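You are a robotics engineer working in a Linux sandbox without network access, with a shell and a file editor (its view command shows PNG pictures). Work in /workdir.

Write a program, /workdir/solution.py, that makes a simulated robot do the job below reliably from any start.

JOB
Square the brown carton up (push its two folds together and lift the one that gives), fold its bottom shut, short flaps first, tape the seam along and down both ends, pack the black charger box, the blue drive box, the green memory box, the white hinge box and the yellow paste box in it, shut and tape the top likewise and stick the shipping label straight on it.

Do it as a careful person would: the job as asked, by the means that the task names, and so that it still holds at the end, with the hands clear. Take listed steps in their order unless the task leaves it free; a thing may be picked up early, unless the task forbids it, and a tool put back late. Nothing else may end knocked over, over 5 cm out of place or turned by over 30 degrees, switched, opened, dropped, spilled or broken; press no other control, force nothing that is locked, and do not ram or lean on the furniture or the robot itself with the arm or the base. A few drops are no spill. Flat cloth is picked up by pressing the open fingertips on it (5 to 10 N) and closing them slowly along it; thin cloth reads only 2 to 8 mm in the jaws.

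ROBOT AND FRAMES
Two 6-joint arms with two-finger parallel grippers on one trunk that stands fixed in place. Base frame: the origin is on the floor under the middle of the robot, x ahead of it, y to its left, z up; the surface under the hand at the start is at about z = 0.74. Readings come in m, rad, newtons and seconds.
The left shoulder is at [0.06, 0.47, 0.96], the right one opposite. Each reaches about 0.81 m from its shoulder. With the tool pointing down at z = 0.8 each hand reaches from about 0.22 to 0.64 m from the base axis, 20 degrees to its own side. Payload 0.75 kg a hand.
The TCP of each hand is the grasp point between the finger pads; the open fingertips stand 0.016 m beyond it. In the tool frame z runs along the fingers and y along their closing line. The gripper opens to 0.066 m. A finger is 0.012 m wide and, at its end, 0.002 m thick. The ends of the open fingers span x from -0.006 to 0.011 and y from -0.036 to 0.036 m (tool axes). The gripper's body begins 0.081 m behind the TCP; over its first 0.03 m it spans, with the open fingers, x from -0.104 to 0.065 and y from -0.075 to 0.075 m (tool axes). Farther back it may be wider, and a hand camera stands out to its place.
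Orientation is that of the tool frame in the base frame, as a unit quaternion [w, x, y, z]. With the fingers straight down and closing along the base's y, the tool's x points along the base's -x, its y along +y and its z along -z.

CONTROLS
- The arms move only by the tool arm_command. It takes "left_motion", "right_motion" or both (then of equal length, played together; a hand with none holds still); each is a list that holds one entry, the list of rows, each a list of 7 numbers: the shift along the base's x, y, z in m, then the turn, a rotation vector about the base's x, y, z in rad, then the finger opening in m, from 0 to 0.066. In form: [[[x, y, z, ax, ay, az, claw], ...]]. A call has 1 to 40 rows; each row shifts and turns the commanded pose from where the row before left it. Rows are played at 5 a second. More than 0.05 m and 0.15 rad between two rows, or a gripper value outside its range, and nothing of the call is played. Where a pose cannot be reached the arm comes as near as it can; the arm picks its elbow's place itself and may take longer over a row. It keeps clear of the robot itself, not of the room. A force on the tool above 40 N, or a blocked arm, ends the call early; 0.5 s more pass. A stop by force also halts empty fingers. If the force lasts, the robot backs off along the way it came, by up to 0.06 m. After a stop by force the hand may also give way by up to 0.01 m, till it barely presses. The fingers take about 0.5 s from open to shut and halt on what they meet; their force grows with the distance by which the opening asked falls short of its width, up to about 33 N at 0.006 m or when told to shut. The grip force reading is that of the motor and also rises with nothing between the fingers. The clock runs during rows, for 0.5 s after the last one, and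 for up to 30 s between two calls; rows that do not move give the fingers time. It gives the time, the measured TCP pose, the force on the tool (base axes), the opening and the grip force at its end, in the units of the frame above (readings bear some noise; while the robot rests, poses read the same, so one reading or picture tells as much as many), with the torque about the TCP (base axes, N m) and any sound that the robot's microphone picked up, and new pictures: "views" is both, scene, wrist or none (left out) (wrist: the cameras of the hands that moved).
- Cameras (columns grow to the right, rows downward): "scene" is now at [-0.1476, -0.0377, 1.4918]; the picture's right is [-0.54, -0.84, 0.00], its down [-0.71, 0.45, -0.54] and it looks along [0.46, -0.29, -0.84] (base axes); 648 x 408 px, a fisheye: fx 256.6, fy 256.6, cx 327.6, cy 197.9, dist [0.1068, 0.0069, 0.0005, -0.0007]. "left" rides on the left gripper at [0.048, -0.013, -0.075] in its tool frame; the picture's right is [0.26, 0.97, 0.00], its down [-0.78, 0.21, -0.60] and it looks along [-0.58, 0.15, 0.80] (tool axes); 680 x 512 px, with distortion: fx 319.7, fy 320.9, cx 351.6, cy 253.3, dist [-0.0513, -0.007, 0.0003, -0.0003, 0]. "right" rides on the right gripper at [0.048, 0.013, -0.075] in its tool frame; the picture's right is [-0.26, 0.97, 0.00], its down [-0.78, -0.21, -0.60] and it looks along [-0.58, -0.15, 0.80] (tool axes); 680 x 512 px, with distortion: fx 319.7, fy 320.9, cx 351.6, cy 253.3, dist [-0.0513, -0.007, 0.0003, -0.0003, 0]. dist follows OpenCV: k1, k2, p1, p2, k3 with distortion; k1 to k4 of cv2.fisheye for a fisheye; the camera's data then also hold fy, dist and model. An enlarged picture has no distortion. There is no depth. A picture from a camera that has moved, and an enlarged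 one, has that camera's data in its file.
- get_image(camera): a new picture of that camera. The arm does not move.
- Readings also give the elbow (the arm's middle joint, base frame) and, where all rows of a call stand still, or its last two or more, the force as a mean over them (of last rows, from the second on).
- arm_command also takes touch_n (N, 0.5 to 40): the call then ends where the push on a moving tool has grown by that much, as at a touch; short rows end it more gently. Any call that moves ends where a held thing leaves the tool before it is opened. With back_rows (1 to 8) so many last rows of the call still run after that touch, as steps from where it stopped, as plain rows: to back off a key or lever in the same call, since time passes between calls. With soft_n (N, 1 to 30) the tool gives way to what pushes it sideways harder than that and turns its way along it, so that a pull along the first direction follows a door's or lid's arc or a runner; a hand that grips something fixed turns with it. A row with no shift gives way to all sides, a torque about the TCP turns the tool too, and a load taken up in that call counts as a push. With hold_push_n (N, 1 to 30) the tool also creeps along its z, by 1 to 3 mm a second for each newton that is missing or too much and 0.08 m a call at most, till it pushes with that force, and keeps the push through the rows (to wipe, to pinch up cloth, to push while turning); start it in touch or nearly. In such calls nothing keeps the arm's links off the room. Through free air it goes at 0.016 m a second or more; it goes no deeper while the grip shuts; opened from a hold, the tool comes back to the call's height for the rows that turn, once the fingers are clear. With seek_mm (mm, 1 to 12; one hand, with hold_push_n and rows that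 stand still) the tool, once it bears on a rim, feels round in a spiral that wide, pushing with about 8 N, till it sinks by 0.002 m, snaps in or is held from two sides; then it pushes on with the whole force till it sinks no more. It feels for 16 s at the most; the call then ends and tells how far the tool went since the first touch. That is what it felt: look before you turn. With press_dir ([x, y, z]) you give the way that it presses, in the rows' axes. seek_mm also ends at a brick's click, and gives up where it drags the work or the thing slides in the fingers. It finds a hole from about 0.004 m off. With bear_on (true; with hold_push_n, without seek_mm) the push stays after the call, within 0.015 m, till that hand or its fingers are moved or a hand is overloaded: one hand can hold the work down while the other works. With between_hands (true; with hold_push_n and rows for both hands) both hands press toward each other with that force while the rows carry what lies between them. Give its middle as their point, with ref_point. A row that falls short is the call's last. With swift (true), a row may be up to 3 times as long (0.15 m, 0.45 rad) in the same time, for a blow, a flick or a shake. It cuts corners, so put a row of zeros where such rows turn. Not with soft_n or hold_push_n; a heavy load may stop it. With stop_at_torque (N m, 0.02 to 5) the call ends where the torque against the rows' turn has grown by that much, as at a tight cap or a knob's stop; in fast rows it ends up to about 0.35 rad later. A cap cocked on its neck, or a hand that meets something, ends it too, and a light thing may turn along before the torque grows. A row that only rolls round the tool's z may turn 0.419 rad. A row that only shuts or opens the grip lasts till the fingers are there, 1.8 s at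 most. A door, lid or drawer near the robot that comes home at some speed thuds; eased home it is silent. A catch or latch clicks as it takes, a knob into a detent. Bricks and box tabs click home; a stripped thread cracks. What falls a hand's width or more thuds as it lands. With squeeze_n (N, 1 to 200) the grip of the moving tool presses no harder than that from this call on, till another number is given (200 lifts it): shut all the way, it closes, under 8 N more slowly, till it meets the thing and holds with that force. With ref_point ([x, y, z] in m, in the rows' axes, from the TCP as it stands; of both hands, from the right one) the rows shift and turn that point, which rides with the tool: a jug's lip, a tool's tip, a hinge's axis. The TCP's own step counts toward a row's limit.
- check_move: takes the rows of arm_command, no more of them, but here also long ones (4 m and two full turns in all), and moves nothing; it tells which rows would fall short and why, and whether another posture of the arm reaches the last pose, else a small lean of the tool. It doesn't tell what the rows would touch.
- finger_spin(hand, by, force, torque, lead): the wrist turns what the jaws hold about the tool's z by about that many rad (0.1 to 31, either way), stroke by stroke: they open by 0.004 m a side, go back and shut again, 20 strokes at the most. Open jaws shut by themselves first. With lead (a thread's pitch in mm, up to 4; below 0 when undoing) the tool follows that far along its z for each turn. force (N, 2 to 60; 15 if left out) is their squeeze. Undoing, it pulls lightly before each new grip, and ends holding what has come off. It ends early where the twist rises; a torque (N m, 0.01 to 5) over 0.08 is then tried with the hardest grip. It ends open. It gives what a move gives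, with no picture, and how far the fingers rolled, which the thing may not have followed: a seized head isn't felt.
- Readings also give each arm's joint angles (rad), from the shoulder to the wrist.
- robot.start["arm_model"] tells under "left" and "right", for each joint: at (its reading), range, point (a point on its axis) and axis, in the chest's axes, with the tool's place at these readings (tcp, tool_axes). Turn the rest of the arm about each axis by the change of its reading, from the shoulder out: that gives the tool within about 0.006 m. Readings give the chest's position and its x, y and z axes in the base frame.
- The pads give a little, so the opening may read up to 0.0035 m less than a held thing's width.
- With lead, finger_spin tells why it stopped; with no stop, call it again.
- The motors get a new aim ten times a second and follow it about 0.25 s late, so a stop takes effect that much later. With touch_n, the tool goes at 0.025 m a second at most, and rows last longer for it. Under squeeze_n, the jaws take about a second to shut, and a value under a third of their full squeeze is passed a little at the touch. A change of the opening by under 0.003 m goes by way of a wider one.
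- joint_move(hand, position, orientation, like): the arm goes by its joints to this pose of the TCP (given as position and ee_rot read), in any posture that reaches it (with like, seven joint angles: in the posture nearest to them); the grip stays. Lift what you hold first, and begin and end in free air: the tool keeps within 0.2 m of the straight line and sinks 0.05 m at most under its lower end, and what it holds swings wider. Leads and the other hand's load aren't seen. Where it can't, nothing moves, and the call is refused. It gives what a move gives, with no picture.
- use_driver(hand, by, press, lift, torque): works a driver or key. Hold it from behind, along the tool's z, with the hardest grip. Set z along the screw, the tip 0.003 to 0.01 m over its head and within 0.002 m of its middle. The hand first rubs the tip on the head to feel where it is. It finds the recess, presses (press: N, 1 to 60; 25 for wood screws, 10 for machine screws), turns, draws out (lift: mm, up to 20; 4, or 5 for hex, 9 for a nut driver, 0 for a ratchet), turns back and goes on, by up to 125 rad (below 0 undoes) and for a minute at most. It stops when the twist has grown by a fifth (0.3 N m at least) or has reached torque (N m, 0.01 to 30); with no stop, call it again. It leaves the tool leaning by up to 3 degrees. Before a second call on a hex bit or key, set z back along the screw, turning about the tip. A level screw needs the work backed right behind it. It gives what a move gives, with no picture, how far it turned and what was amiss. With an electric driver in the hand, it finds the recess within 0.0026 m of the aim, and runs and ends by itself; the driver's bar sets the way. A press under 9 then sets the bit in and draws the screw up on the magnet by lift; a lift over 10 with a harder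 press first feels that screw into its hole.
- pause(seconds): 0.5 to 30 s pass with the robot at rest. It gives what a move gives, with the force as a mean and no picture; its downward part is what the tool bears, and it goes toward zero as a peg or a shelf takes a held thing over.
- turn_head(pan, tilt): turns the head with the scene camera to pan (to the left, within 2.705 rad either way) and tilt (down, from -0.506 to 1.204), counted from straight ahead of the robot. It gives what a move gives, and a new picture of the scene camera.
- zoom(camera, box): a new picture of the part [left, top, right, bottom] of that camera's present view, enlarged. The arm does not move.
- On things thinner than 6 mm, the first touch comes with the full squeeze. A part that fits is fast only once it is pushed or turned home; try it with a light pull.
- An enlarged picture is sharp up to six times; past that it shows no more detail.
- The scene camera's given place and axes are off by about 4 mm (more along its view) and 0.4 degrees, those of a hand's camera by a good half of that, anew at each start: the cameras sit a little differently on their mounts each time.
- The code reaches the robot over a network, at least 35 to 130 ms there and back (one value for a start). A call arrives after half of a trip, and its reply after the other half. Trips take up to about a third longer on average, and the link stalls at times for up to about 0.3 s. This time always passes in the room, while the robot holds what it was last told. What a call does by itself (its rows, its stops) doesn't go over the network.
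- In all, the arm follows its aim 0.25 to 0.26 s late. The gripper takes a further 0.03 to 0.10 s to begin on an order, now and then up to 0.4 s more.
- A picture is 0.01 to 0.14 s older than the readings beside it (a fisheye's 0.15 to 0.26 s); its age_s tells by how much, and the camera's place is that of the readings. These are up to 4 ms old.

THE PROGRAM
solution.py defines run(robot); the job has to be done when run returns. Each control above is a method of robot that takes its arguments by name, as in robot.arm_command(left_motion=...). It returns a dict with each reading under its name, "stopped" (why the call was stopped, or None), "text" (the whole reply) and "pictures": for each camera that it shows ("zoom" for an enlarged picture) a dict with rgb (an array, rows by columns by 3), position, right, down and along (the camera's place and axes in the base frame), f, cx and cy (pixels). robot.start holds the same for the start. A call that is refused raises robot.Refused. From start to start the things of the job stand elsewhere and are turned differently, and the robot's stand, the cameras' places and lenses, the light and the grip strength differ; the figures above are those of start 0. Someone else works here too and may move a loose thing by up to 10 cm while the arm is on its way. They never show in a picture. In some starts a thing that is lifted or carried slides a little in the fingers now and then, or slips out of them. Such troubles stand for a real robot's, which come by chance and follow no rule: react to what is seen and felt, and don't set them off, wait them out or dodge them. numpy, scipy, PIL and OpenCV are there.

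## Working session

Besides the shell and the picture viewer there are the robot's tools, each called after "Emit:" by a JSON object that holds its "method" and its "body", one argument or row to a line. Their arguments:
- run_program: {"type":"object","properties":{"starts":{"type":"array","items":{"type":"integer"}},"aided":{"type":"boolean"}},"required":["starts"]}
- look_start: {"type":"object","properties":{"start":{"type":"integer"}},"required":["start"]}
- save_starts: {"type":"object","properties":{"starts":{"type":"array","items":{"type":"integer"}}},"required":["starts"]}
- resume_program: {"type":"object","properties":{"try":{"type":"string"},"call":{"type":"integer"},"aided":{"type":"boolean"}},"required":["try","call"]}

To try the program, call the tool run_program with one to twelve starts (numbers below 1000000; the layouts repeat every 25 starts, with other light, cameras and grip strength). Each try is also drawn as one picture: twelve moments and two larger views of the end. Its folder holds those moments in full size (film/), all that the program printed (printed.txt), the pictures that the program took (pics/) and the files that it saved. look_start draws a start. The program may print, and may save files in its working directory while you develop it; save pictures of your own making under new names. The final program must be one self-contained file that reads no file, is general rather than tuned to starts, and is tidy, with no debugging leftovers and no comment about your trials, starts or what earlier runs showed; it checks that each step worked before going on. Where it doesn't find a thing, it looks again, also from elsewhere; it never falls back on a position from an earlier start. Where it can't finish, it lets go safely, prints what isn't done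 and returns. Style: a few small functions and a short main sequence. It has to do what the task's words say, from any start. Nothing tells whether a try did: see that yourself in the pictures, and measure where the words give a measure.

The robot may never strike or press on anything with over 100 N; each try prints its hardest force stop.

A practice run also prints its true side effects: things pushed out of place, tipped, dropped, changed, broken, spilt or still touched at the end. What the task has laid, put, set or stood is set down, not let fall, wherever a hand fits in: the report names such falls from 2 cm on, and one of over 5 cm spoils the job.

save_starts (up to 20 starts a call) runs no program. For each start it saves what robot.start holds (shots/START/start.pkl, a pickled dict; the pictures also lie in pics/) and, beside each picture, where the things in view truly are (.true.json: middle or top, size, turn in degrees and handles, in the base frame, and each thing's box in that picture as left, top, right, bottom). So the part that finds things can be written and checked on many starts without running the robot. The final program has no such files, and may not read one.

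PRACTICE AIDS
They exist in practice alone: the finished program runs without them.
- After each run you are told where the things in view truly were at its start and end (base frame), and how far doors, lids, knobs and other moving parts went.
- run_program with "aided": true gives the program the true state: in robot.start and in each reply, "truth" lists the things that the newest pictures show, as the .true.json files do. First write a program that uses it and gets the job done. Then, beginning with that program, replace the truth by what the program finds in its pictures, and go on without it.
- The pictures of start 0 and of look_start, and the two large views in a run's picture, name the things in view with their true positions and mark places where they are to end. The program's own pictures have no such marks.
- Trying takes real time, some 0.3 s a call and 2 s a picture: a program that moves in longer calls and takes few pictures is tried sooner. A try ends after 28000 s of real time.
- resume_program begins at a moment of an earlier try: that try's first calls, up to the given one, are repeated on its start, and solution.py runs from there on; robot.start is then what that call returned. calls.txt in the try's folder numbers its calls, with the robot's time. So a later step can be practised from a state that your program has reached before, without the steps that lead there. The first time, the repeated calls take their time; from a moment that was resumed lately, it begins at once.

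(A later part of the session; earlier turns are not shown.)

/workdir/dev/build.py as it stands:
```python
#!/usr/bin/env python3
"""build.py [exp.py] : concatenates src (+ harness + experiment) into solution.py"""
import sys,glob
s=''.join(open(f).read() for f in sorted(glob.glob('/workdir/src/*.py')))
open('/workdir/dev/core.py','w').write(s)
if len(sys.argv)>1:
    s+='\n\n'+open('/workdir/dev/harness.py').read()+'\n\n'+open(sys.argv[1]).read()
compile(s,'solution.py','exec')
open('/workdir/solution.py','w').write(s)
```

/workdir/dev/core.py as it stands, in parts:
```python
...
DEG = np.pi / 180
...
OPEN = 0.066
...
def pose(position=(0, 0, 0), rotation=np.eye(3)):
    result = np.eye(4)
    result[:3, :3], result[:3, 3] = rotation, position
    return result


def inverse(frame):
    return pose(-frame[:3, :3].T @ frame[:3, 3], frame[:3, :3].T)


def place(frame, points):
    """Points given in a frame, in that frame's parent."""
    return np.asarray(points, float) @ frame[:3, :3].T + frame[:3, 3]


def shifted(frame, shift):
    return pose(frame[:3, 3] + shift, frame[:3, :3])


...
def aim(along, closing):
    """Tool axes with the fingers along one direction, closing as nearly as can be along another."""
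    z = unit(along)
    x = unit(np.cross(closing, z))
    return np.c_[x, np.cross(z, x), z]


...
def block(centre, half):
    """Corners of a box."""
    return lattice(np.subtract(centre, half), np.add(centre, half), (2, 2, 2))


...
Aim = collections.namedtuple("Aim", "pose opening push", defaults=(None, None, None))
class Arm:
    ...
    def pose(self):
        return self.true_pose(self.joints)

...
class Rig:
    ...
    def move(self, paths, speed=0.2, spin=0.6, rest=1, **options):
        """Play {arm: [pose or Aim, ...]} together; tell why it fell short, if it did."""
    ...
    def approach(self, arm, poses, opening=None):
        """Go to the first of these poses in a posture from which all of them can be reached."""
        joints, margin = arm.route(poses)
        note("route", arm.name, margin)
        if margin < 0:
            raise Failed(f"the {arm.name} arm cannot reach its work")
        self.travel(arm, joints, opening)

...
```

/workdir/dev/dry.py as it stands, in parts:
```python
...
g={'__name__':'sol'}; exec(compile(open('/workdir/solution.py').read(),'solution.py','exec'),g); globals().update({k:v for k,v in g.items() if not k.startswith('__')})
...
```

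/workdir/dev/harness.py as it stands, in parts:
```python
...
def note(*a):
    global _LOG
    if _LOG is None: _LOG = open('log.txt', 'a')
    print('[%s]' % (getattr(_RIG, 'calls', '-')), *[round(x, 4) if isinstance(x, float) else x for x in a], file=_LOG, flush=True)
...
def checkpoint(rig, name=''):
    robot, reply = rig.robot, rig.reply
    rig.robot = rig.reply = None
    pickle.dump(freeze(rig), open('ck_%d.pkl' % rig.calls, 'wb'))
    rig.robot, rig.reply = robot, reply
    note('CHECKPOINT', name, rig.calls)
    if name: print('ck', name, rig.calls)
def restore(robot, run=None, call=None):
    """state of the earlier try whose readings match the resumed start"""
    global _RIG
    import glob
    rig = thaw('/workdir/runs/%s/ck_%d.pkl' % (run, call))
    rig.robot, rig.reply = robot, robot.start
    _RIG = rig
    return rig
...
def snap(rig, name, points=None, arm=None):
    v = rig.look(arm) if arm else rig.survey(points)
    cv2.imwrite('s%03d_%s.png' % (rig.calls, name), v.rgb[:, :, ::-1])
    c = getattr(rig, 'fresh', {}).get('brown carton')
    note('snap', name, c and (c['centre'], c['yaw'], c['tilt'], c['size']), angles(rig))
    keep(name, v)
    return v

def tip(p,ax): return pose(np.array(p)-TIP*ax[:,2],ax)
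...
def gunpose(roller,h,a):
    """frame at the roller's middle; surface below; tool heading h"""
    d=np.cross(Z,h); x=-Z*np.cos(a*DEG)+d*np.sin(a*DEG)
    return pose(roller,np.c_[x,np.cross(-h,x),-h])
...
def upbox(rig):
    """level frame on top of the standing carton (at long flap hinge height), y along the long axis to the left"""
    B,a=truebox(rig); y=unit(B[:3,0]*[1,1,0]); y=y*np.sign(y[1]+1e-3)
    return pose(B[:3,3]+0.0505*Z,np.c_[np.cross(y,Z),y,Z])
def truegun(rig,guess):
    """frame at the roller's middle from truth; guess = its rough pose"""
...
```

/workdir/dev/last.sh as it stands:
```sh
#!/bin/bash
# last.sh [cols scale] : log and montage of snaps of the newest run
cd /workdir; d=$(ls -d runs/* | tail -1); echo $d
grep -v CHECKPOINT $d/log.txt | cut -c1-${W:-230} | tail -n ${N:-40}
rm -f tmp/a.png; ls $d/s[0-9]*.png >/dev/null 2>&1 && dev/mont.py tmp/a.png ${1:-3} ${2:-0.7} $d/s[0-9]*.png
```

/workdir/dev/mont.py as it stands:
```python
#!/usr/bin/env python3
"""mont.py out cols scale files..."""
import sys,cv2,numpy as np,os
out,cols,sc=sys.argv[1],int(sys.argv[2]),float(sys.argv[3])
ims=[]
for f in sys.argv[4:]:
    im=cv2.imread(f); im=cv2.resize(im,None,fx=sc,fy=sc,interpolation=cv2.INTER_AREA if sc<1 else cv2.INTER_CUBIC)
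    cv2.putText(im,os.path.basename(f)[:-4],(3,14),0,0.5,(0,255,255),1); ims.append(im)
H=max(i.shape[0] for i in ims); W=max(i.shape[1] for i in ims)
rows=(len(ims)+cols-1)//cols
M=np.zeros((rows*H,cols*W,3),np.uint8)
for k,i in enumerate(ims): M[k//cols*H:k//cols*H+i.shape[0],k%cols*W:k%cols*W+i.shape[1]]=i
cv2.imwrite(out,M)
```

Emit:
{"method": "resume_program", "body": {
  "try": "039_start19",
  "call": 127,
  "aided": true
}}

```text
start 19: the program ran to its end; ended at 335 s after 8 calls; force stops 0; side effects: sp carton back bottom is still touched; sp carton front bottom is still touched; sp gun is still touched; picture: runs/040_start19/film.png
truly, at the start (base frame, m): brown carton middle [0.46, -0.025, 0.742], turned -90.0 degrees; black charger box middle [0.313, 0.214, 0.758], turned -87.0 degrees; brown carton inside top [0.415, -0.025, 0.833], turned -90.0 degrees; blue drive box middle [0.425, 0.274, 0.751], turned 50.0 degrees; green memory box middle [0.642, 0.118, 0.749], turned -72.0 degrees; white hinge box middle [0.668, -0.095, 0.754], turned 164.0 degrees; yellow paste box middle [0.648, -0.287, 0.751], turned -82.0 degrees; shipping label middle [0.558, 0.25, 0.815], turned -90.0 degrees; brown carton back bottom flap middle [0.364, -0.205, 0.752], turned to 0.0 degrees (shut 90.0, open 0.0); label feeder middle [0.581, 0.25, 0.777], turned -90.0 degrees; brown carton back wall middle [0.46, -0.205, 0.752], turned to 178.0 degrees (shut 90.0, open 0.0); brown carton front bottom flap middle [0.364, -0.025, 0.742], turned to 0.0 degrees (shut 90.0, open 0.0); brown carton left bottom flap middle [0.368, 0.005, 0.749], turned to 0.0 degrees (shut 90.0, open 0.0); lithium cell middle [0.396, 0.393, 0.755], turned 90.0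 degrees; lithium cell middle [0.434, 0.393, 0.755], turned -90.0 degrees; brown carton left wall middle [0.46, 0.005, 0.749], turned to 2.0 degrees (shut 90.0, open 0.0)
truly, at the end (base frame, m): brown carton middle [0.338, -0.098, 0.881], turned -96.0 degrees; black charger box middle [0.313, 0.214, 0.758], turned -87.0 degrees; brown carton inside top [0.429, -0.108, 0.926], turned -96.0 degrees; blue drive box middle [0.425, 0.274, 0.751], turned 50.0 degrees; green memory box middle [0.642, 0.118, 0.749], turned -72.0 degrees; white hinge box middle [0.668, -0.095, 0.754], turned 164.0 degrees; yellow paste box middle [0.648, -0.287, 0.751], turned -82.0 degrees; shipping label middle [0.558, 0.25, 0.815], turned -90.0 degrees; brown carton back bottom flap middle [0.475, -0.113, 0.932], turned to 90.3 degrees (shut 90.0, open 0.0); brown carton front bottom flap middle [0.383, -0.103, 0.932], turned to 90.3 degrees (shut 90.0, open 0.0); red tape gun middle [0.428, -0.257, 1.089], turned -116.0 degrees; brown carton back wall middle [0.52, -0.118, 0.881], turned to 90.0 degrees (shut 90.0, open 0.0); brown carton right bottom flap middle [0.421, -0.184, 0.928], turned to 90.0 degrees (shut 90.0, open 0.0); brown carton front top flap middle [0.339, -0.099, 0.785], turned to 1.3 degrees (shut 90.0, open 0.0); brown carton right wall middle [0.416, -0.229, 0.881], turned to 90.0 degrees (shut 90.0, open 0.0); label feeder middle [0.581, 0.25, 0.777], turned -90.0 degrees
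truly, parts that move: brown carton back bottom flap turns from 90 (shut) to 0 (open) degrees: 0 at the start, 0 to 90.3 on the way, 90.3 at the end; brown carton back wall turns from 90 (shut) to 0 (open) degrees: 178 at the start, 90 to 178 on the way, 90 at the end; brown carton front bottom flap turns from 90 (shut) to 0 (open) degrees: 0 at the start, 0 to 90.3 on the way, 90.3 at the end; brown carton left bottom flap turns from 90 (shut) to 0 (open) degrees: 0 at the start, 0 to 90 on the way, 90 at the end; brown carton left wall turns from 90 (shut) to 0 (open) degrees: 2 at the start, 2 to 89.9 on the way, 89.9 at the end; brown carton right bottom flap turns from 90 (shut) to 0 (open) degrees: 87.8 at the start, 87.8 to 90 on the way, 90 at the end; brown carton front top flap turns from 90 (shut) to 0 (open) degrees: 1.5 at the start, 1.3 to 1.5 on the way, 1.3 at the end; brown carton left top flap turns from 90 (shut) to 0 (open) degrees: -0 at the start, -0 to -0 on the way, -0 at the end
ck top 135
```

```bash
cd /workdir; W=200 dev/last.sh 3 0.8
```

```text
runs/040_start19
[127] box [ 0.429 -0.109  0.881] [ 0.1    0.995 -0.   ] [-0. -0. -1.] 89.8
[127] truegun [ 2.7   -0.403  0.019] [ 0.027  0.034 -3.095] [-0.078 -0.095 -0.987 -0.061  0.059]
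[127] [[ 0.67  -0.004  0.742 -0.199]
 [-0.06  -0.997  0.048  0.042]
 [ 0.74  -0.077 -0.668 -0.012]
 [ 0.     0.     0.     1.   ]]
[128] t322  L p[ 0.436 -0.037  0.946] e[-2  0  0] r0.3 F[ 1 -1 13] w65.6  
[129] t324  R p[ 0.418 -0.323  1.075] e[-2  1 -1] r0.3 F[-4 -2 -7] w21.7  
[130] t326  R p[ 0.418 -0.316  1.074] e[-2  2 -2] r0.8 F[-2 -5 -6] w21.7  
[131] snap a ([0.338, -0.099, 0.881], -96.0, 90, [0.24, 0.101, 0.004]) {'bbf': 90, 'fbf': 90, 'bw': 90, 'rbf': 90, 'ftf': 1, 'rw': 89}
[131] truegun [ 3.64  -2.437 -2.345] [-0.606  0.272 -2.953] [-0.437  0.025 -1.482 -0.335  0.021]
[131] box [ 0.429 -0.108  0.881] [ 0.1    0.995 -0.   ] [-0. -0. -1.] 89.9
[132] t329  R p[ 0.418 -0.315  1.12 ] e[-2  3 -1] r0.9 F[ 0 -2 -7] w21.7  
[133] snap b ([0.338, -0.099, 0.881], -96.0, 90, [0.24, 0.101, 0.004]) {'bbf': 90, 'fbf': 90, 'bw': 90, 'rbf': 90, 'ftf': 1, 'rw': 89}
[133] truegun [ 3.566 -3.394 -2.804] [-0.997  0.151 -2.872] [-0.35   0.027 -0.51  -0.277  0.011]
[133] box [ 0.429 -0.108  0.881] [ 0.1    0.995 -0.   ] [-0. -0. -1.] 89.9
[134] t334  R p[ 0.444 -0.235  1.145] e[ 13 -26   3] r4.6 F[  0 -14   1] w25.9 [ 0.8 -0.   1.5 -0.6  1.2  1.1]  heard: rip
[135] snap c ([0.338, -0.098, 0.881], -96.0, 90, [0.24, 0.101, 0.004]) {'bbf': 90, 'fbf': 90, 'bw': 90, 'rbf': 90, 'ftf': 1, 'rw': 90}
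[135] truegun [-30.351 -42.583  -2.591] [-11.134   7.801   9.279] [-0.097  0.076 -0.168  0.258 -0.331]
[135] box [ 0.429 -0.108  0.881] [ 0.11   0.994 -0.   ] [-0. -0. -1.] 90.0
```

View /workdir/tmp/a.png

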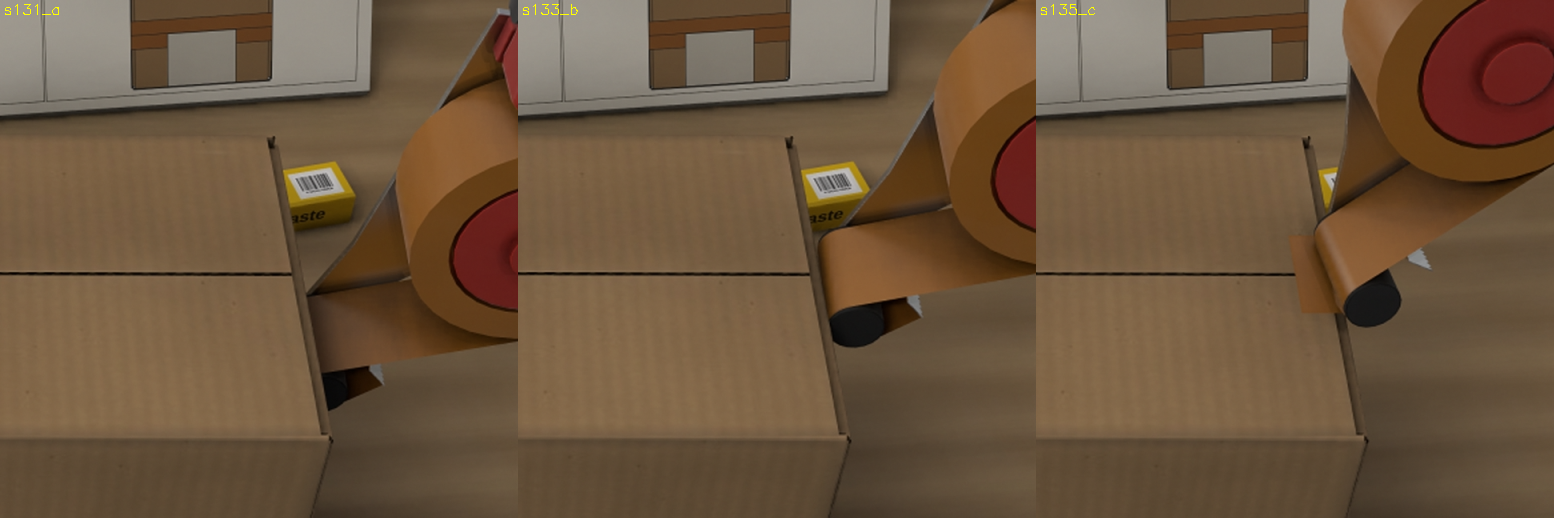

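```bash
cd /workdir; ls runs/040_start19/film; python3 - <<'EOF'
import cv2,glob
f=sorted(glob.glob('/workdir/runs/040_start19/film/*')); print(cv2.imread(f[0]).shape,cv2.imread(f[-1]).shape)
im=cv2.imread('/workdir/runs/040_start19/film.png'); print(im.shape)
cv2.imwrite('/workdir/tmp/a.png',cv2.resize(im,None,fx=0.75,fy=0.75,interpolation=cv2.INTER_AREA))
EOF
```

```text
00_295s.png
01_295s.png
02_310s.png
03_310s.png
04_310s.png
05_310s.png
06_329s.png
07_329s.png
08_329s.png
09_329s.png
10_335s.png
11_335s.png
(400, 640, 3) (400, 640, 3)
(1000, 1280, 3)
```

View /workdir/tmp/a.png

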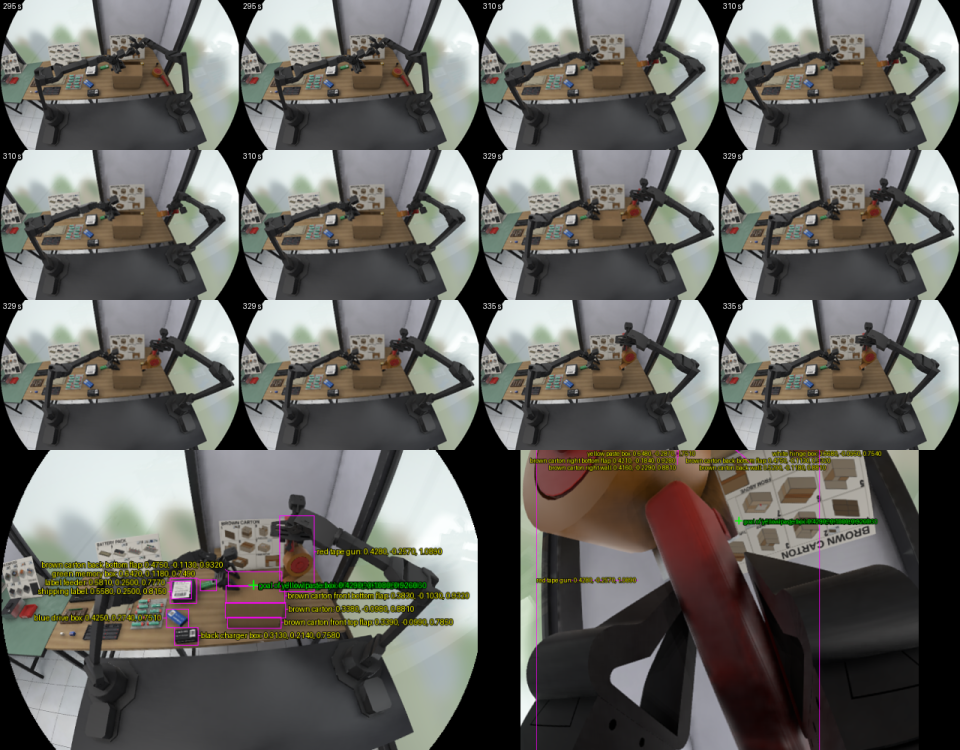

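```bash
cd /workdir
cat > dev/e.py <<'EOF'
def run(robot):
    rig=restore(robot,'039_start19',127); L,R=rig.arms
    U=upbox(rig); W=U[:3,:3]
    hold=inverse(truegun(rig,R.pose@inverse(rig.hold)))@R.pose; rig.hold=hold
    d=U[:3,1]; h=np.cross(d,Z)
    at=lambda y,z,a,fy=0,fz=0: Aim(gunpose(place(U,[0,y,z]),h,a)@hold,None,fy*d-fz*Z)
    V=block(place(U,[0,-0.1,0.0]),[0.04,0.06,0.05])
    def see(n):
        snap(rig,n,V); g=inverse(U)@truegun(rig,R.pose@inverse(hold)); note('ROLLER',g[:3,3]*1000,np.arctan2(g[1,0],-g[2,0])/DEG,'F',R.force@W,'T',rig.tq)
    def go(*a,**k):
        rig.move({R:list(a)},speed=0.03,rest=2,**k); rig.tq=np.array(rig.reply.get('right_wrist_torque',[0,0,0]))@W
    rig.move({L:[Aim(shifted(L.goal,-0.004*Z),None,-15*Z)]})
    rig.move({R:[at(-0.16,-0.045,20),at(-0.14,-0.045,20)]},speed=0.06,rest=0)
    go(at(-0.124,-0.045,20,3)); see('a')
    for z in (-0.03,-0.015,0,0.012,0.02):
        go(at(-0.124,z,20,3)); see('b')
    for y in (-0.11,-0.09,-0.07):
        go(at(y,0.014,25,3,4)); see('c')
    checkpoint(rig,'top')
EOF
dev/build.py dev/e.py; dev/dry.py
```

```text
dry ok
```

Emit:
{"method": "resume_program", "body": {
  "try": "039_start19",
  "call": 127,
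  "aided": true
}}

```text
start 19: the program ran to its end; ended at 341 s after 20 calls; force stops 0; side effects: sp carton back bottom is still touched; sp carton front bottom is still touched; sp gun is still touched; picture: runs/041_start19/film.png
truly, at the start (base frame, m): brown carton middle [0.46, -0.025, 0.742], turned -90.0 degrees; black charger box middle [0.313, 0.214, 0.758], turned -87.0 degrees; brown carton inside top [0.415, -0.025, 0.833], turned -90.0 degrees; blue drive box middle [0.425, 0.274, 0.751], turned 50.0 degrees; green memory box middle [0.642, 0.118, 0.749], turned -72.0 degrees; white hinge box middle [0.668, -0.095, 0.754], turned 164.0 degrees; yellow paste box middle [0.648, -0.287, 0.751], turned -82.0 degrees; shipping label middle [0.558, 0.25, 0.815], turned -90.0 degrees; brown carton back bottom flap middle [0.364, -0.205, 0.752], turned to 0.0 degrees (shut 90.0, open 0.0); label feeder middle [0.581, 0.25, 0.777], turned -90.0 degrees; brown carton back wall middle [0.46, -0.205, 0.752], turned to 178.0 degrees (shut 90.0, open 0.0); brown carton front bottom flap middle [0.364, -0.025, 0.742], turned to 0.0 degrees (shut 90.0, open 0.0); brown carton left bottom flap middle [0.368, 0.005, 0.749], turned to 0.0 degrees (shut 90.0, open 0.0); lithium cell middle [0.396, 0.393, 0.755], turned 90.0 degrees; lithium cell middle [0.434, 0.393, 0.755], turned -90.0 degrees; brown carton left wall middle [0.46, 0.005, 0.749], turned to 2.0 degrees (shut 90.0, open 0.0)
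truly, at the end (base frame, m): brown carton middle [0.338, -0.099, 0.881], turned -96.0 degrees; black charger box middle [0.313, 0.214, 0.758], turned -87.0 degrees; brown carton inside top [0.429, -0.108, 0.926], turned -96.0 degrees; blue drive box middle [0.425, 0.274, 0.751], turned 50.0 degrees; green memory box middle [0.642, 0.118, 0.749], turned -72.0 degrees; white hinge box middle [0.668, -0.095, 0.754], turned 164.0 degrees; yellow paste box middle [0.648, -0.287, 0.751], turned -82.0 degrees; shipping label middle [0.558, 0.25, 0.815], turned -90.0 degrees; brown carton left bottom flap middle [0.437, -0.032, 0.928], turned to 90.0 degrees (shut 90.0, open 0.0); brown carton left wall middle [0.442, 0.013, 0.881], turned to 89.9 degrees (shut 90.0, open 0.0); brown carton back bottom flap middle [0.475, -0.113, 0.932], turned to 90.3 degrees (shut 90.0, open 0.0); red tape gun middle [0.41, -0.274, 1.05], turned 84.0 degrees; brown carton front bottom flap middle [0.383, -0.103, 0.932], turned to 90.3 degrees (shut 90.0, open 0.0); brown carton back wall middle [0.52, -0.118, 0.881], turned to 90.1 degrees (shut 90.0, open 0.0); brown carton right bottom flap middle [0.421, -0.184, 0.928], turned to 90.0 degrees (shut 90.0, open 0.0); brown carton front top flap middle [0.339, -0.099, 0.785], turned to 1.3 degrees (shut 90.0, open 0.0)
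truly, parts that move: brown carton back bottom flap turns from 90 (shut) to 0 (open) degrees: 0 at the start, 0 to 90.3 on the way, 90.3 at the end; brown carton back wall turns from 90 (shut) to 0 (open) degrees: 178 at the start, 90.1 to 178 on the way, 90.1 at the end; brown carton front bottom flap turns from 90 (shut) to 0 (open) degrees: 0 at the start, 0 to 90.3 on the way, 90.3 at the end; brown carton left bottom flap turns from 90 (shut) to 0 (open) degrees: 0 at the start, 0 to 90 on the way, 90 at the end; brown carton left wall turns from 90 (shut) to 0 (open) degrees: 2 at the start, 2 to 89.9 on the way, 89.9 at the end; brown carton right bottom flap turns from 90 (shut) to 0 (open) degrees: 89.6 at the start, 89.6 to 90 on the way, 90 at the end; brown carton left top flap turns from 90 (shut) to 0 (open) degrees: -0 at the start, -0 to -0 on the way, -0 at the end; brown carton front top flap turns from 90 (shut) to 0 (open) degrees: 1.3 at the start, 1.3 to 1.3 on the way, 1.3 at the end
ck top 147
```

```bash
cd /workdir; W=160 N=70 dev/last.sh 5 0.5 | grep -v "snap\|truegun"
```

```text
runs/041_start19
[127] box [ 0.429 -0.109  0.881] [ 0.1    0.995 -0.   ] [-0. -0. -1.] 89.8
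[128] t322  L p[ 0.436 -0.037  0.946] e[-2  0  0] r0.3 F[ 0 -1 12] w65.6  
[129] t324  R p[ 0.414 -0.355  1.058] e[-2  1 -1] r0.3 F[-3 -2 -5] w21.7  
[130] t326  R p[ 0.417 -0.342  1.056] e[-1 -2 -4] r1.5 F[-4 -6 -6] w21.7  
[131] ROLLER [   3.663 -135.464  -56.381] 16.9166 F [-3.625 -6.899 -6.3  ] T [-0.7   -0.031  0.12 ]
[132] t328  R p[ 0.417 -0.34   1.07 ] e[-1  0 -4] r1.6 F[ 0 -3 -8] w21.8  
[133] ROLLER [   1.054 -134.726  -43.282] 16.3379 F [ 0.003 -3.015 -7.5  ] T [-0.732 -0.114  0.12 ]
[134] t330  R p[ 0.417 -0.341  1.086] e[-1 -1 -4] r1.3 F[ 0 -2 -8] w21.8  
[135] ROLLER [   1.168 -135.72   -27.282] 16.3383 F [ 0.39 -1.87 -8.  ] T [-0.653 -0.106  0.07 ]
[136] t332  R p[ 0.418 -0.34   1.101] e[ 0  0 -3] r1.4 F[ 0 -3 -8] w21.8  
[137] ROLLER [   3.562 -134.697  -12.303] 16.3269 F [ 0.48  -2.766 -8.   ] T [-0.638 -0.155  0.08 ]
[138] t333  R p[ 0.417 -0.341  1.112] e[ 0 -1 -4] r1.2 F[ 0 -4 -8] w21.8  
[139] ROLLER [   3.58 -134.52   -1.17] 16.4056 F [ 0.004 -4.02  -7.7  ] T [-0.61  -0.132  0.09 ]
[140] t335  R p[ 0.416 -0.333  1.125] e[-2  7  1] r1.0 F[-1 -1 -6] w21.8  
[141] ROLLER [   0.334 -122.137   15.633] 18.1787 F [-0.935 -0.697 -6.5  ] T [-0.026 -0.143  0.01 ]
[142] t336  R p[ 0.416 -0.334  1.112] e[-2  6  3] r1.4 F[2 0 3] w21.8   heard: rip
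[143] ROLLER [ -0.635 -98.647  16.852] 26.2712 F [2.149 0.619 2.8  ] T [ 0.374 -0.023 -0.07 ]
[144] t338  R p[ 0.418 -0.314  1.112] e[-2  7  3] r1.2 F[-2 -3 -1] w21.8   heard: rip
[145] ROLLER [ -0.119 -78.439  16.978] 26.3355 F [-1.201 -3.036 -1.4  ] T [ 0.378 -0.062  0.08 ]
[146] t340  R p[ 0.419 -0.294  1.112] e[-3  7  3] r1.5 F[-3 -2 -1] w21.8   heard: rip
[147] ROLLER [  0.387 -58.229  17.109] 26.4016 F [-2.595 -2.172 -1.3  ] T [ 0.448 -0.055  0.05 ]
```

View /workdir/tmp/a.png

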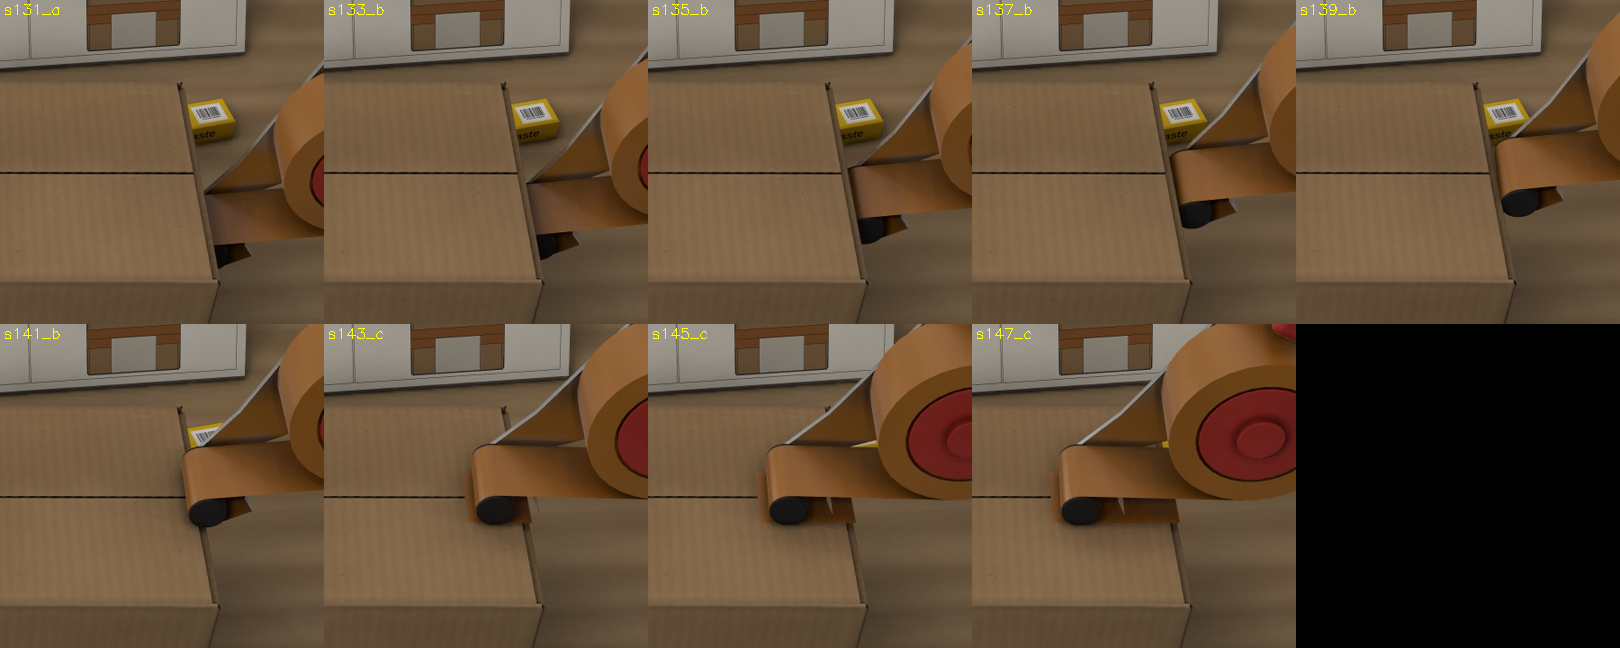

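```bash
cd /workdir
cat > dev/e.py <<'EOF'
def run(robot):
    rig=restore(robot,'041_start19',147); L,R=rig.arms
    U=upbox(rig); W=U[:3,:3]; hold=rig.hold
    d=U[:3,1]; h=np.cross(d,Z)
    at=lambda y,z,a,fy=0,fz=0: Aim(gunpose(place(U,[0,y,z]),h,a)@hold,None,fy*d-fz*Z)
    V=block(place(U,[0,0.1,0.0]),[0.05,0.09,0.06])
    def see(n,V=V):
        snap(rig,n,V); g=inverse(U)@truegun(rig,R.pose@inverse(hold)); note('ROLLER',g[:3,3]*1000,np.arctan2(g[1,0],-g[2,0])/DEG,'F',R.force@W,'T',rig.tq)
    def go(*a,**k):
        rig.move({R:list(a)},speed=0.04,rest=2,**k); rig.tq=np.array(rig.reply.get('right_wrist_torque',[0,0,0]))@W
    rig.move({L:[Aim(push=0*Z),shifted(L.goal,[0,0.03,0.06]),shifted(L.goal,[0,0.16,0.06])]})
    see_=lambda n:snap(rig,n,block(place(U,[0,0,0]),[0.08,0.14,0.05])); see_('a')
    ax=W@aim([0,-1,-0.1],-X); lp=lambda c,f:Aim(tip(place(U,[0,0.1235+c,-0.075]),ax),OPEN,-f*d)
    rig.approach(L,[lp(0.04,0).pose,lp(0,0).pose],OPEN)
    rig.move({L:[lp(0.002,0)]},speed=0.06)
    go(at(0.105,0.014,25,2,4)); see('b'); checkpoint(rig,'end')
    go(at(0.125,0.014,25,2,1),at(0.15,0.014,25,2,0)); see('c')
    go(at(0.19,0.014,25,2,0)); see('c'); snap(rig,'w',arm=L); checkpoint(rig,'air')
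    go(at(0.19,0.014,45,2,0)); see('d')
    go(at(0.192,0.012,60,3,0)); see('d')
    go(at(0.2,0.005,72,4,0)); see('d'); snap(rig,'w',arm=L)
    go(at(0.2,0.06,72,0,0)); see('e'); snap(rig,'w',arm=L)
    checkpoint(rig,'cut')
EOF
dev/build.py dev/e.py; dev/dry.py
```

```text
153 {'r': 'm0.84 c0.171 label feeder'} apart 0.010
154 {'r': 'm0.81 c0.166 label feeder'} apart 0.008
155 {'r': 'm-0.64 c0.137 table'} apart 0.007
156 {'r': 'm-1.45 c0.105 table'} apart 0.013
157 {'r': 'm-1.44 c0.113 table'} apart 0.037
dry ok
```

```bash
cd /workdir; cp dev/e.py /tmp/e2.py; sed -i 's/^    see_=lambda/    [note(a,R.posture(at(0.19,0.014,a).pose,R.plan)) for a in (25,35,45,55,65,75)]\n&/' /tmp/e2.py; dev/build.py /tmp/e2.py; dev/dry.py -v | grep array
```

```text
25 (array([ 0.978,  0.353,  1.114, -0.489,  1.053,  1.52 ]), np.float64(0.06249131747464021))
35 (array([ 0.924,  0.193,  1.468, -0.517,  0.733,  1.702]), np.float64(0.11809355611866024))
45 (array([ 0.867,  0.101,  1.739, -0.65 ,  0.428,  1.958]), np.float64(0.17127254684882293))
55 (array([ 0.813,  0.074,  1.954, -1.355,  0.176,  2.769]), np.float64(0.2190908497580646))
65 (array([ 0.768,  0.118,  2.114,  0.432, -0.342,  1.081]), np.float64(0.2576044514648382))
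75 (array([ 0.737,  0.234,  2.21 ,  0.157, -0.665,  1.452]), np.float64(0.28212992303027))
```

```bash
cd /workdir; cat > dev/e.py <<'EOF'
def run(robot):
    rig=restore(robot,'041_start19',147); L,R=rig.arms
    U=upbox(rig); W=U[:3,:3]; hold=rig.hold
    d=U[:3,1]; h=np.cross(d,Z)
    at=lambda y,z,a,fy=0,fz=0: Aim(gunpose(place(U,[0,y,z]),h,a)@hold,None,fy*d-fz*Z)
    def see(n,V=None):
        snap(rig,n,block(place(U,[0,0.11,0.0]),[0.05,0.08,0.07])); g=inverse(upbox(rig))@truegun(rig,R.pose@inverse(hold)); note('ROLLER',g[:3,3]*1000,np.arctan2(g[1,0],-g[2,0])/DEG,'F',R.force@W,'T',rig.tq)
    def go(*a,**k):
        rig.move({R:list(a)},speed=0.04,spin=0.3,rest=2,**k); rig.tq=np.array(rig.reply.get('right_wrist_torque',[0,0,0]))@W
    rig.move({L:[Aim(push=0*Z),shifted(L.goal,[0,0.03,0.06]),shifted(L.goal,[0,0.16,0.06])]})
    ax=W@aim([0,-1,-0.05],-X); lp=lambda c,f:Aim(tip(place(U,[0,0.1235+c,-0.085]),ax),OPEN,-f*d)
    rig.approach(L,[lp(0.04,0).pose,lp(0,0).pose],OPEN)
    rig.move({L:[lp(0.002,0)]},speed=0.06)
    go(at(0.06,0.014,20,2,4))
    U=shifted(U,-0.11*d); rig.move({L:[lp(0,2)],R:[at(0.06,0.016,20,0,2)]},speed=0.05)
    go(at(0.06,0.014,15,2,4)); see('a'); U=upbox(rig); W=U[:3,:3]; d=U[:3,1]; h=np.cross(d,Z)
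    go(at(0.105,0.014,0,2,4)); see('b'); rig.U=U; checkpoint(rig,'end')
    go(at(0.125,0.014,-5,2,2),at(0.15,0.012,-10,2,0)); see('c')
    go(at(0.155,-0.015,-12,1,1)); see('c')
    go(at(0.15,-0.035,-12,0,2)); see('d')
    go(at(0.145,-0.05,-12,0,3)); see('d')
    go(at(0.16,0.0,-12,0,0),at(0.16,0.04,-5,0,0)); see('e')
    rig.move({L:[lp(0.08,0)]}); snap(rig,'w',arm=L)
    checkpoint(rig,'cut')
EOF
dev/build.py dev/e.py; dev/dry.py
```

```text
149 {'l': 'm0.32 c0.004 label feeder'} apart 0.244
152 {'l': 'm0.15 c0.005 table', 'r': 'm0.87 c0.187 table'} apart 0.105
154 {'r': 'm-0.21 c0.146 trunk'} apart 0.017
155 {'r': 'm-1.46 c0.138 trunk'} apart 0.019
156 {'r': 'm-1.48 c0.123 table'} apart 0.014
157 {'r': 'm-1.42 c0.110 table'} apart 0.010
158 {'r': 'm-1.22 c0.100 table'} apart 0.009
159 {'r': 'm-1.65 c0.105 table'} apart 0.014
160 {'l': 'm0.21 c-0.001 blue drive box'} apart 0.131
dry ok
```

```bash
cd /workdir; sed -i "s/see('a'); U=upbox(rig);/see('a'); U=upbox(rig) if robot.start else U;/; s/aim(\[0,-1,-0.05\],-X)/aim([0,-1,-0.12],-X)/; s/0.1235+c,-0.085/0.1235+c,-0.08/; s/lp(0.08,0)/lp(0.06,0)/" dev/e.py; dev/build.py dev/e.py; dev/dry.py
```

```text
155 {'r': 'm-0.15 c0.147 trunk'} apart 0.045
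156 {'r': 'm-0.14 c0.141 trunk'} apart 0.035
157 {'r': 'm-0.06 c0.143 table'} apart 0.019
158 {'r': 'm0.16 c0.128 table'} apart 0.008
159 {'r': 'm-0.30 c0.135 table'} apart 0.051
dry ok
```

```bash
cd /workdir; sed -i "s/U=shifted(U,-0.11\*d)/U=shifted(U,-0.14*d)/" dev/e.py; dev/build.py dev/e.py; dev/dry.py
```

```text
157 {'r': 'm0.30 c0.143 table'} apart 0.020
158 {'r': 'm0.52 c0.128 table'} apart 0.008
dry ok
```

Emit:
{"method": "resume_program", "body": {
  "try": "041_start19",
  "call": 147,
  "aided": true
}}

```text
start 19: the program ran to its end; ended at 382 s after 21 calls; force stops 0; side effects: sp gun is still touched; picture: runs/042_start19/film.png
truly, at the start (base frame, m): brown carton middle [0.46, -0.025, 0.742], turned -90.0 degrees; black charger box middle [0.313, 0.214, 0.758], turned -87.0 degrees; brown carton inside top [0.415, -0.025, 0.833], turned -90.0 degrees; blue drive box middle [0.425, 0.274, 0.751], turned 50.0 degrees; green memory box middle [0.642, 0.118, 0.749], turned -72.0 degrees; white hinge box middle [0.668, -0.095, 0.754], turned 164.0 degrees; yellow paste box middle [0.648, -0.287, 0.751], turned -82.0 degrees; shipping label middle [0.558, 0.25, 0.815], turned -90.0 degrees; brown carton back bottom flap middle [0.364, -0.205, 0.752], turned to 0.0 degrees (shut 90.0, open 0.0); label feeder middle [0.581, 0.25, 0.777], turned -90.0 degrees; brown carton back wall middle [0.46, -0.205, 0.752], turned to 178.0 degrees (shut 90.0, open 0.0); brown carton front bottom flap middle [0.364, -0.025, 0.742], turned to 0.0 degrees (shut 90.0, open 0.0); brown carton left bottom flap middle [0.368, 0.005, 0.749], turned to 0.0 degrees (shut 90.0, open 0.0); lithium cell middle [0.396, 0.393, 0.755],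 turned 90.0 degrees; lithium cell middle [0.434, 0.393, 0.755], turned -90.0 degrees; brown carton left wall middle [0.46, 0.005, 0.749], turned to 2.0 degrees (shut 90.0, open 0.0)
truly, at the end (base frame, m): brown carton middle [0.32, -0.266, 0.881], turned -96.0 degrees; black charger box middle [0.313, 0.214, 0.758], turned -87.0 degrees; brown carton inside top [0.411, -0.275, 0.926], turned -96.0 degrees; blue drive box middle [0.425, 0.274, 0.751], turned 50.0 degrees; green memory box middle [0.642, 0.118, 0.749], turned -72.0 degrees; white hinge box middle [0.668, -0.095, 0.754], turned 164.0 degrees; yellow paste box middle [0.648, -0.287, 0.751], turned -82.0 degrees; shipping label middle [0.558, 0.25, 0.815], turned -90.0 degrees; red tape gun middle [0.424, -0.128, 1.113], turned -92.0 degrees; brown carton left wall middle [0.424, -0.154, 0.881], turned to 89.9 degrees (shut 90.0, open 0.0); brown carton left top flap middle [0.424, -0.154, 0.789], turned to -0.0 degrees (shut 90.0, open 0.0); brown carton left bottom flap middle [0.419, -0.2, 0.928], turned to 89.9 degrees (shut 90.0, open 0.0); brown carton back bottom flap middle [0.457, -0.28, 0.932], turned to 90.1 degrees (shut 90.0, open 0.0); brown carton back wall middle [0.502, -0.285, 0.881], turned to 90.1 degrees (shut 90.0, open 0.0); brown carton front bottom flap middle [0.365, -0.271, 0.932], turned to 90.0 degrees (shut 90.0, open 0.0); brown carton back top flap middle [0.502, -0.285, 0.785], turned to 0.7 degrees (shut 90.0, open 0.0)
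truly, parts that move: brown carton back bottom flap turns from 90 (shut) to 0 (open) degrees: 0 at the start, 0 to 90.3 on the way, 90.1 at the end; brown carton back wall turns from 90 (shut) to 0 (open) degrees: 178 at the start, 90.1 to 178 on the way, 90.1 at the end; brown carton front bottom flap turns from 90 (shut) to 0 (open) degrees: 0 at the start, 0 to 90.3 on the way, 90 at the end; brown carton left bottom flap turns from 90 (shut) to 0 (open) degrees: 0 at the start, 0 to 90 on the way, 89.9 at the end; brown carton left wall turns from 90 (shut) to 0 (open) degrees: 2 at the start, 2 to 89.9 on the way, 89.9 at the end; brown carton right bottom flap turns from 90 (shut) to 0 (open) degrees: 89.6 at the start, 89.6 to 90 on the way, 90 at the end; brown carton front top flap turns from 90 (shut) to 0 (open) degrees: 1.3 at the start, 0.8 to 1.4 on the way, 0.8 at the end; brown carton right wall turns from 90 (shut) to 0 (open) degrees: 89.9 at the start, 89.9 to 89.9 on the way, 89.9 at the end
ck end 156
ck cut 168
```

```bash
cd /workdir; W=160 N=70 dev/last.sh 4 0.6 | grep -v "snap\|truegun\|way\|route"
```

```text
runs/042_start19
[147] box [ 0.429 -0.108  0.881] [ 0.1    0.995 -0.   ] [-0. -0. -1.] 89.9
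[148] t344  L p[0.437 0.123 1.005] e[ 0  0 -1] r0.3 F[ 4 -3  0] w66.1  
[149] t353  L p[0.445 0.072 0.853] e[-2  2 -1] r0.3 F[ 0 -1  2] w66.1 [0.4 0.8 1.6 1.8 1.2 0.7] 
[150] t355  L p[0.442 0.032 0.853] e[-2  0 -1] r0.3 F[-3  2  2] w66.1  
[151] t359  R p[ 0.433 -0.151  1.121] e[-3  5  3] r1.5 F[-3 -4 -2] w21.7 [ 0.9  0.   1.5 -0.5  1.   1.4]  heard: rip, rip, rip
[152] t363  L p[ 0.426 -0.11   0.853] e[-3 -1  0] r0.3 F[-4  6  3] w66.1 [0.7 1.1 1.1 2.  0.9 1. ] R p[ 0.422 -0.295  1.123] e[-1  1  2] r0.6 F[2 2 1] w21.7 [ 0
[153] t365  R p[ 0.422 -0.275  1.13 ] e[-2  6  3] r1.2 F[-2 -2 -1] w21.7  
[154] box [ 0.415 -0.249  0.881] [ 0.09   0.996 -0.   ] [-0. -0. -1.] 89.9
[154] ROLLER [-0.058 72.264 16.929] 16.4521 F [-1.858 -2.499 -0.6  ] T [0.351 0.005 0.07 ]
[154] box [ 0.415 -0.249  0.881] [ 0.09   0.996 -0.   ] [-0. -0. -1.] 89.9
[155] t368  R p[ 0.43  -0.183  1.147] e[-3  5  3] r1.0 F[-2 -4 -2] w21.7   heard: rip, rip
[156] box [ 0.415 -0.249  0.881] [ 0.09   0.996 -0.   ] [-0. -0. -1.] 89.9
[156] ROLLER [ -0.071 112.887  16.544] 1.1089 F [-1.905 -4.489 -2.2  ] T [0.264 0.084 0.01 ]
[157] t372  R p[ 0.436 -0.1    1.145] e[-4  7 -2] r1.1 F[-3 -6 -7] w21.7  
[158] box [ 0.414 -0.252  0.881] [ 0.09   0.996 -0.   ] [-0. -0. -1.] 89.9
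[158] ROLLER [ -4.158 161.401   9.927] -9.294 F [-2.848 -6.281 -6.8  ] T [ 0.189  0.017 -0.01 ]
[159] t374  R p[ 0.439 -0.091  1.116] e[-3  4 -4] r0.4 F[-1 -1 -4] w21.7  
[160] box [ 0.414 -0.253  0.881] [ 0.09   0.996 -0.   ] [-0. -0. -1.] 89.9
[160] ROLLER [  0.846 161.444 -19.256] -12.0379 F [-0.798 -1.176 -4.3  ] T [ 0.221 -0.     0.06 ]
[162] box [ 0.414 -0.253  0.881] [ 0.09   0.996 -0.   ] [-0. -0. -1.] 89.9
[162] ROLLER [  3.303 155.679 -38.063] -11.5537 F [ 2.903  6.788 -1.1  ] T [ 0.096 -0.062  0.   ]
[163] t377  R p[ 0.438 -0.103  1.081] e[-3  3 -4] r0.8 F[5 8 0] w21.7  
[164] box [ 0.411 -0.275  0.881] [ 0.1    0.995 -0.   ] [-0. -0. -1.] 89.9
[164] ROLLER [  0.248 174.563 -53.946] -11.262 F [ 4.344  8.624 -0.5  ] T [ 0.201 -0.002  0.03 ]
[165] t381  R p[ 0.439 -0.114  1.173] e[-1  1 -1] r0.4 F[5 9 0] w21.7 [ 1.   0.4  0.7 -0.6  1.6  1. ] 
[166] box [ 0.411 -0.275  0.881] [ 0.1    0.995 -0.   ] [-0. -0. -1.] 89.9
[166] ROLLER [  3.246 188.826  38.945] -4.4392 F [4.472 9.439 0.1  ] T [ 0.077 -0.073 -0.01 ]
[167] t382  L p[ 0.436 -0.048  0.853] e[ 2  3 -1] r0.6 F[ 4 -4 -4] w66.1  
```

View /workdir/tmp/a.png

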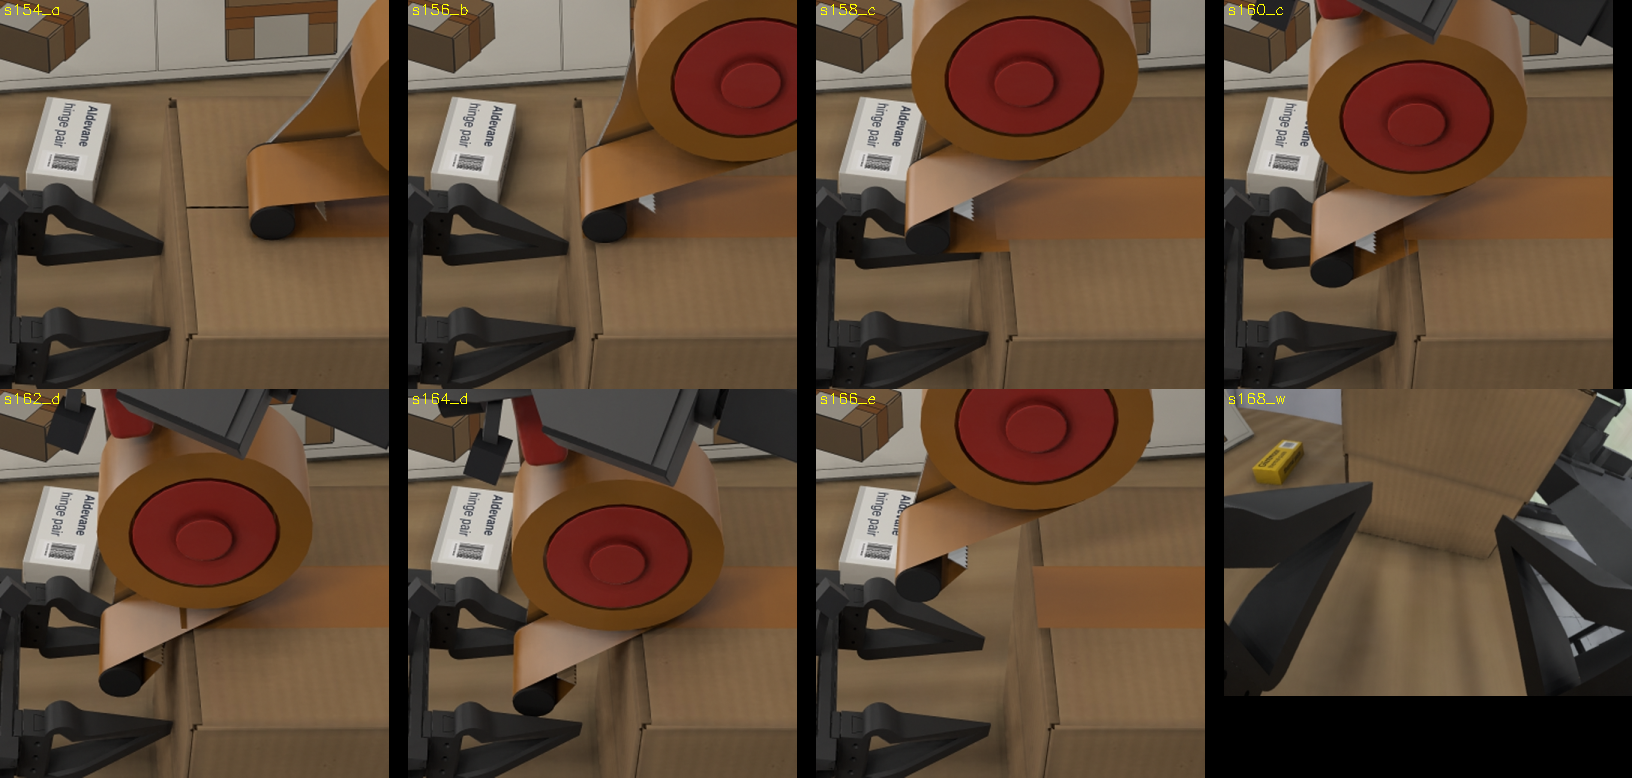

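```bash
cd /workdir; grep "^\[161" runs/042_start19/log.txt | cut -c1-200; python3 - <<'EOF'
import cv2,numpy as np
ims=[cv2.imread('/workdir/runs/042_start19/s%s.png'%n) for n in ('160_c','162_d','166_e')]
print(ims[0].shape)
out=[cv2.resize(i[280:600,130:450],None,fx=1.6,fy=1.6,interpolation=cv2.INTER_CUBIC) for i in ims]
cv2.imwrite('/workdir/tmp/a.png',np.hstack(out))
EOF
```

```text
[161] t376  R p[ 0.44  -0.099  1.096] e[-1  1 -4] r0.6 F[ 4  6 -1] w21.7   heard: snap
(648, 648, 3)
```

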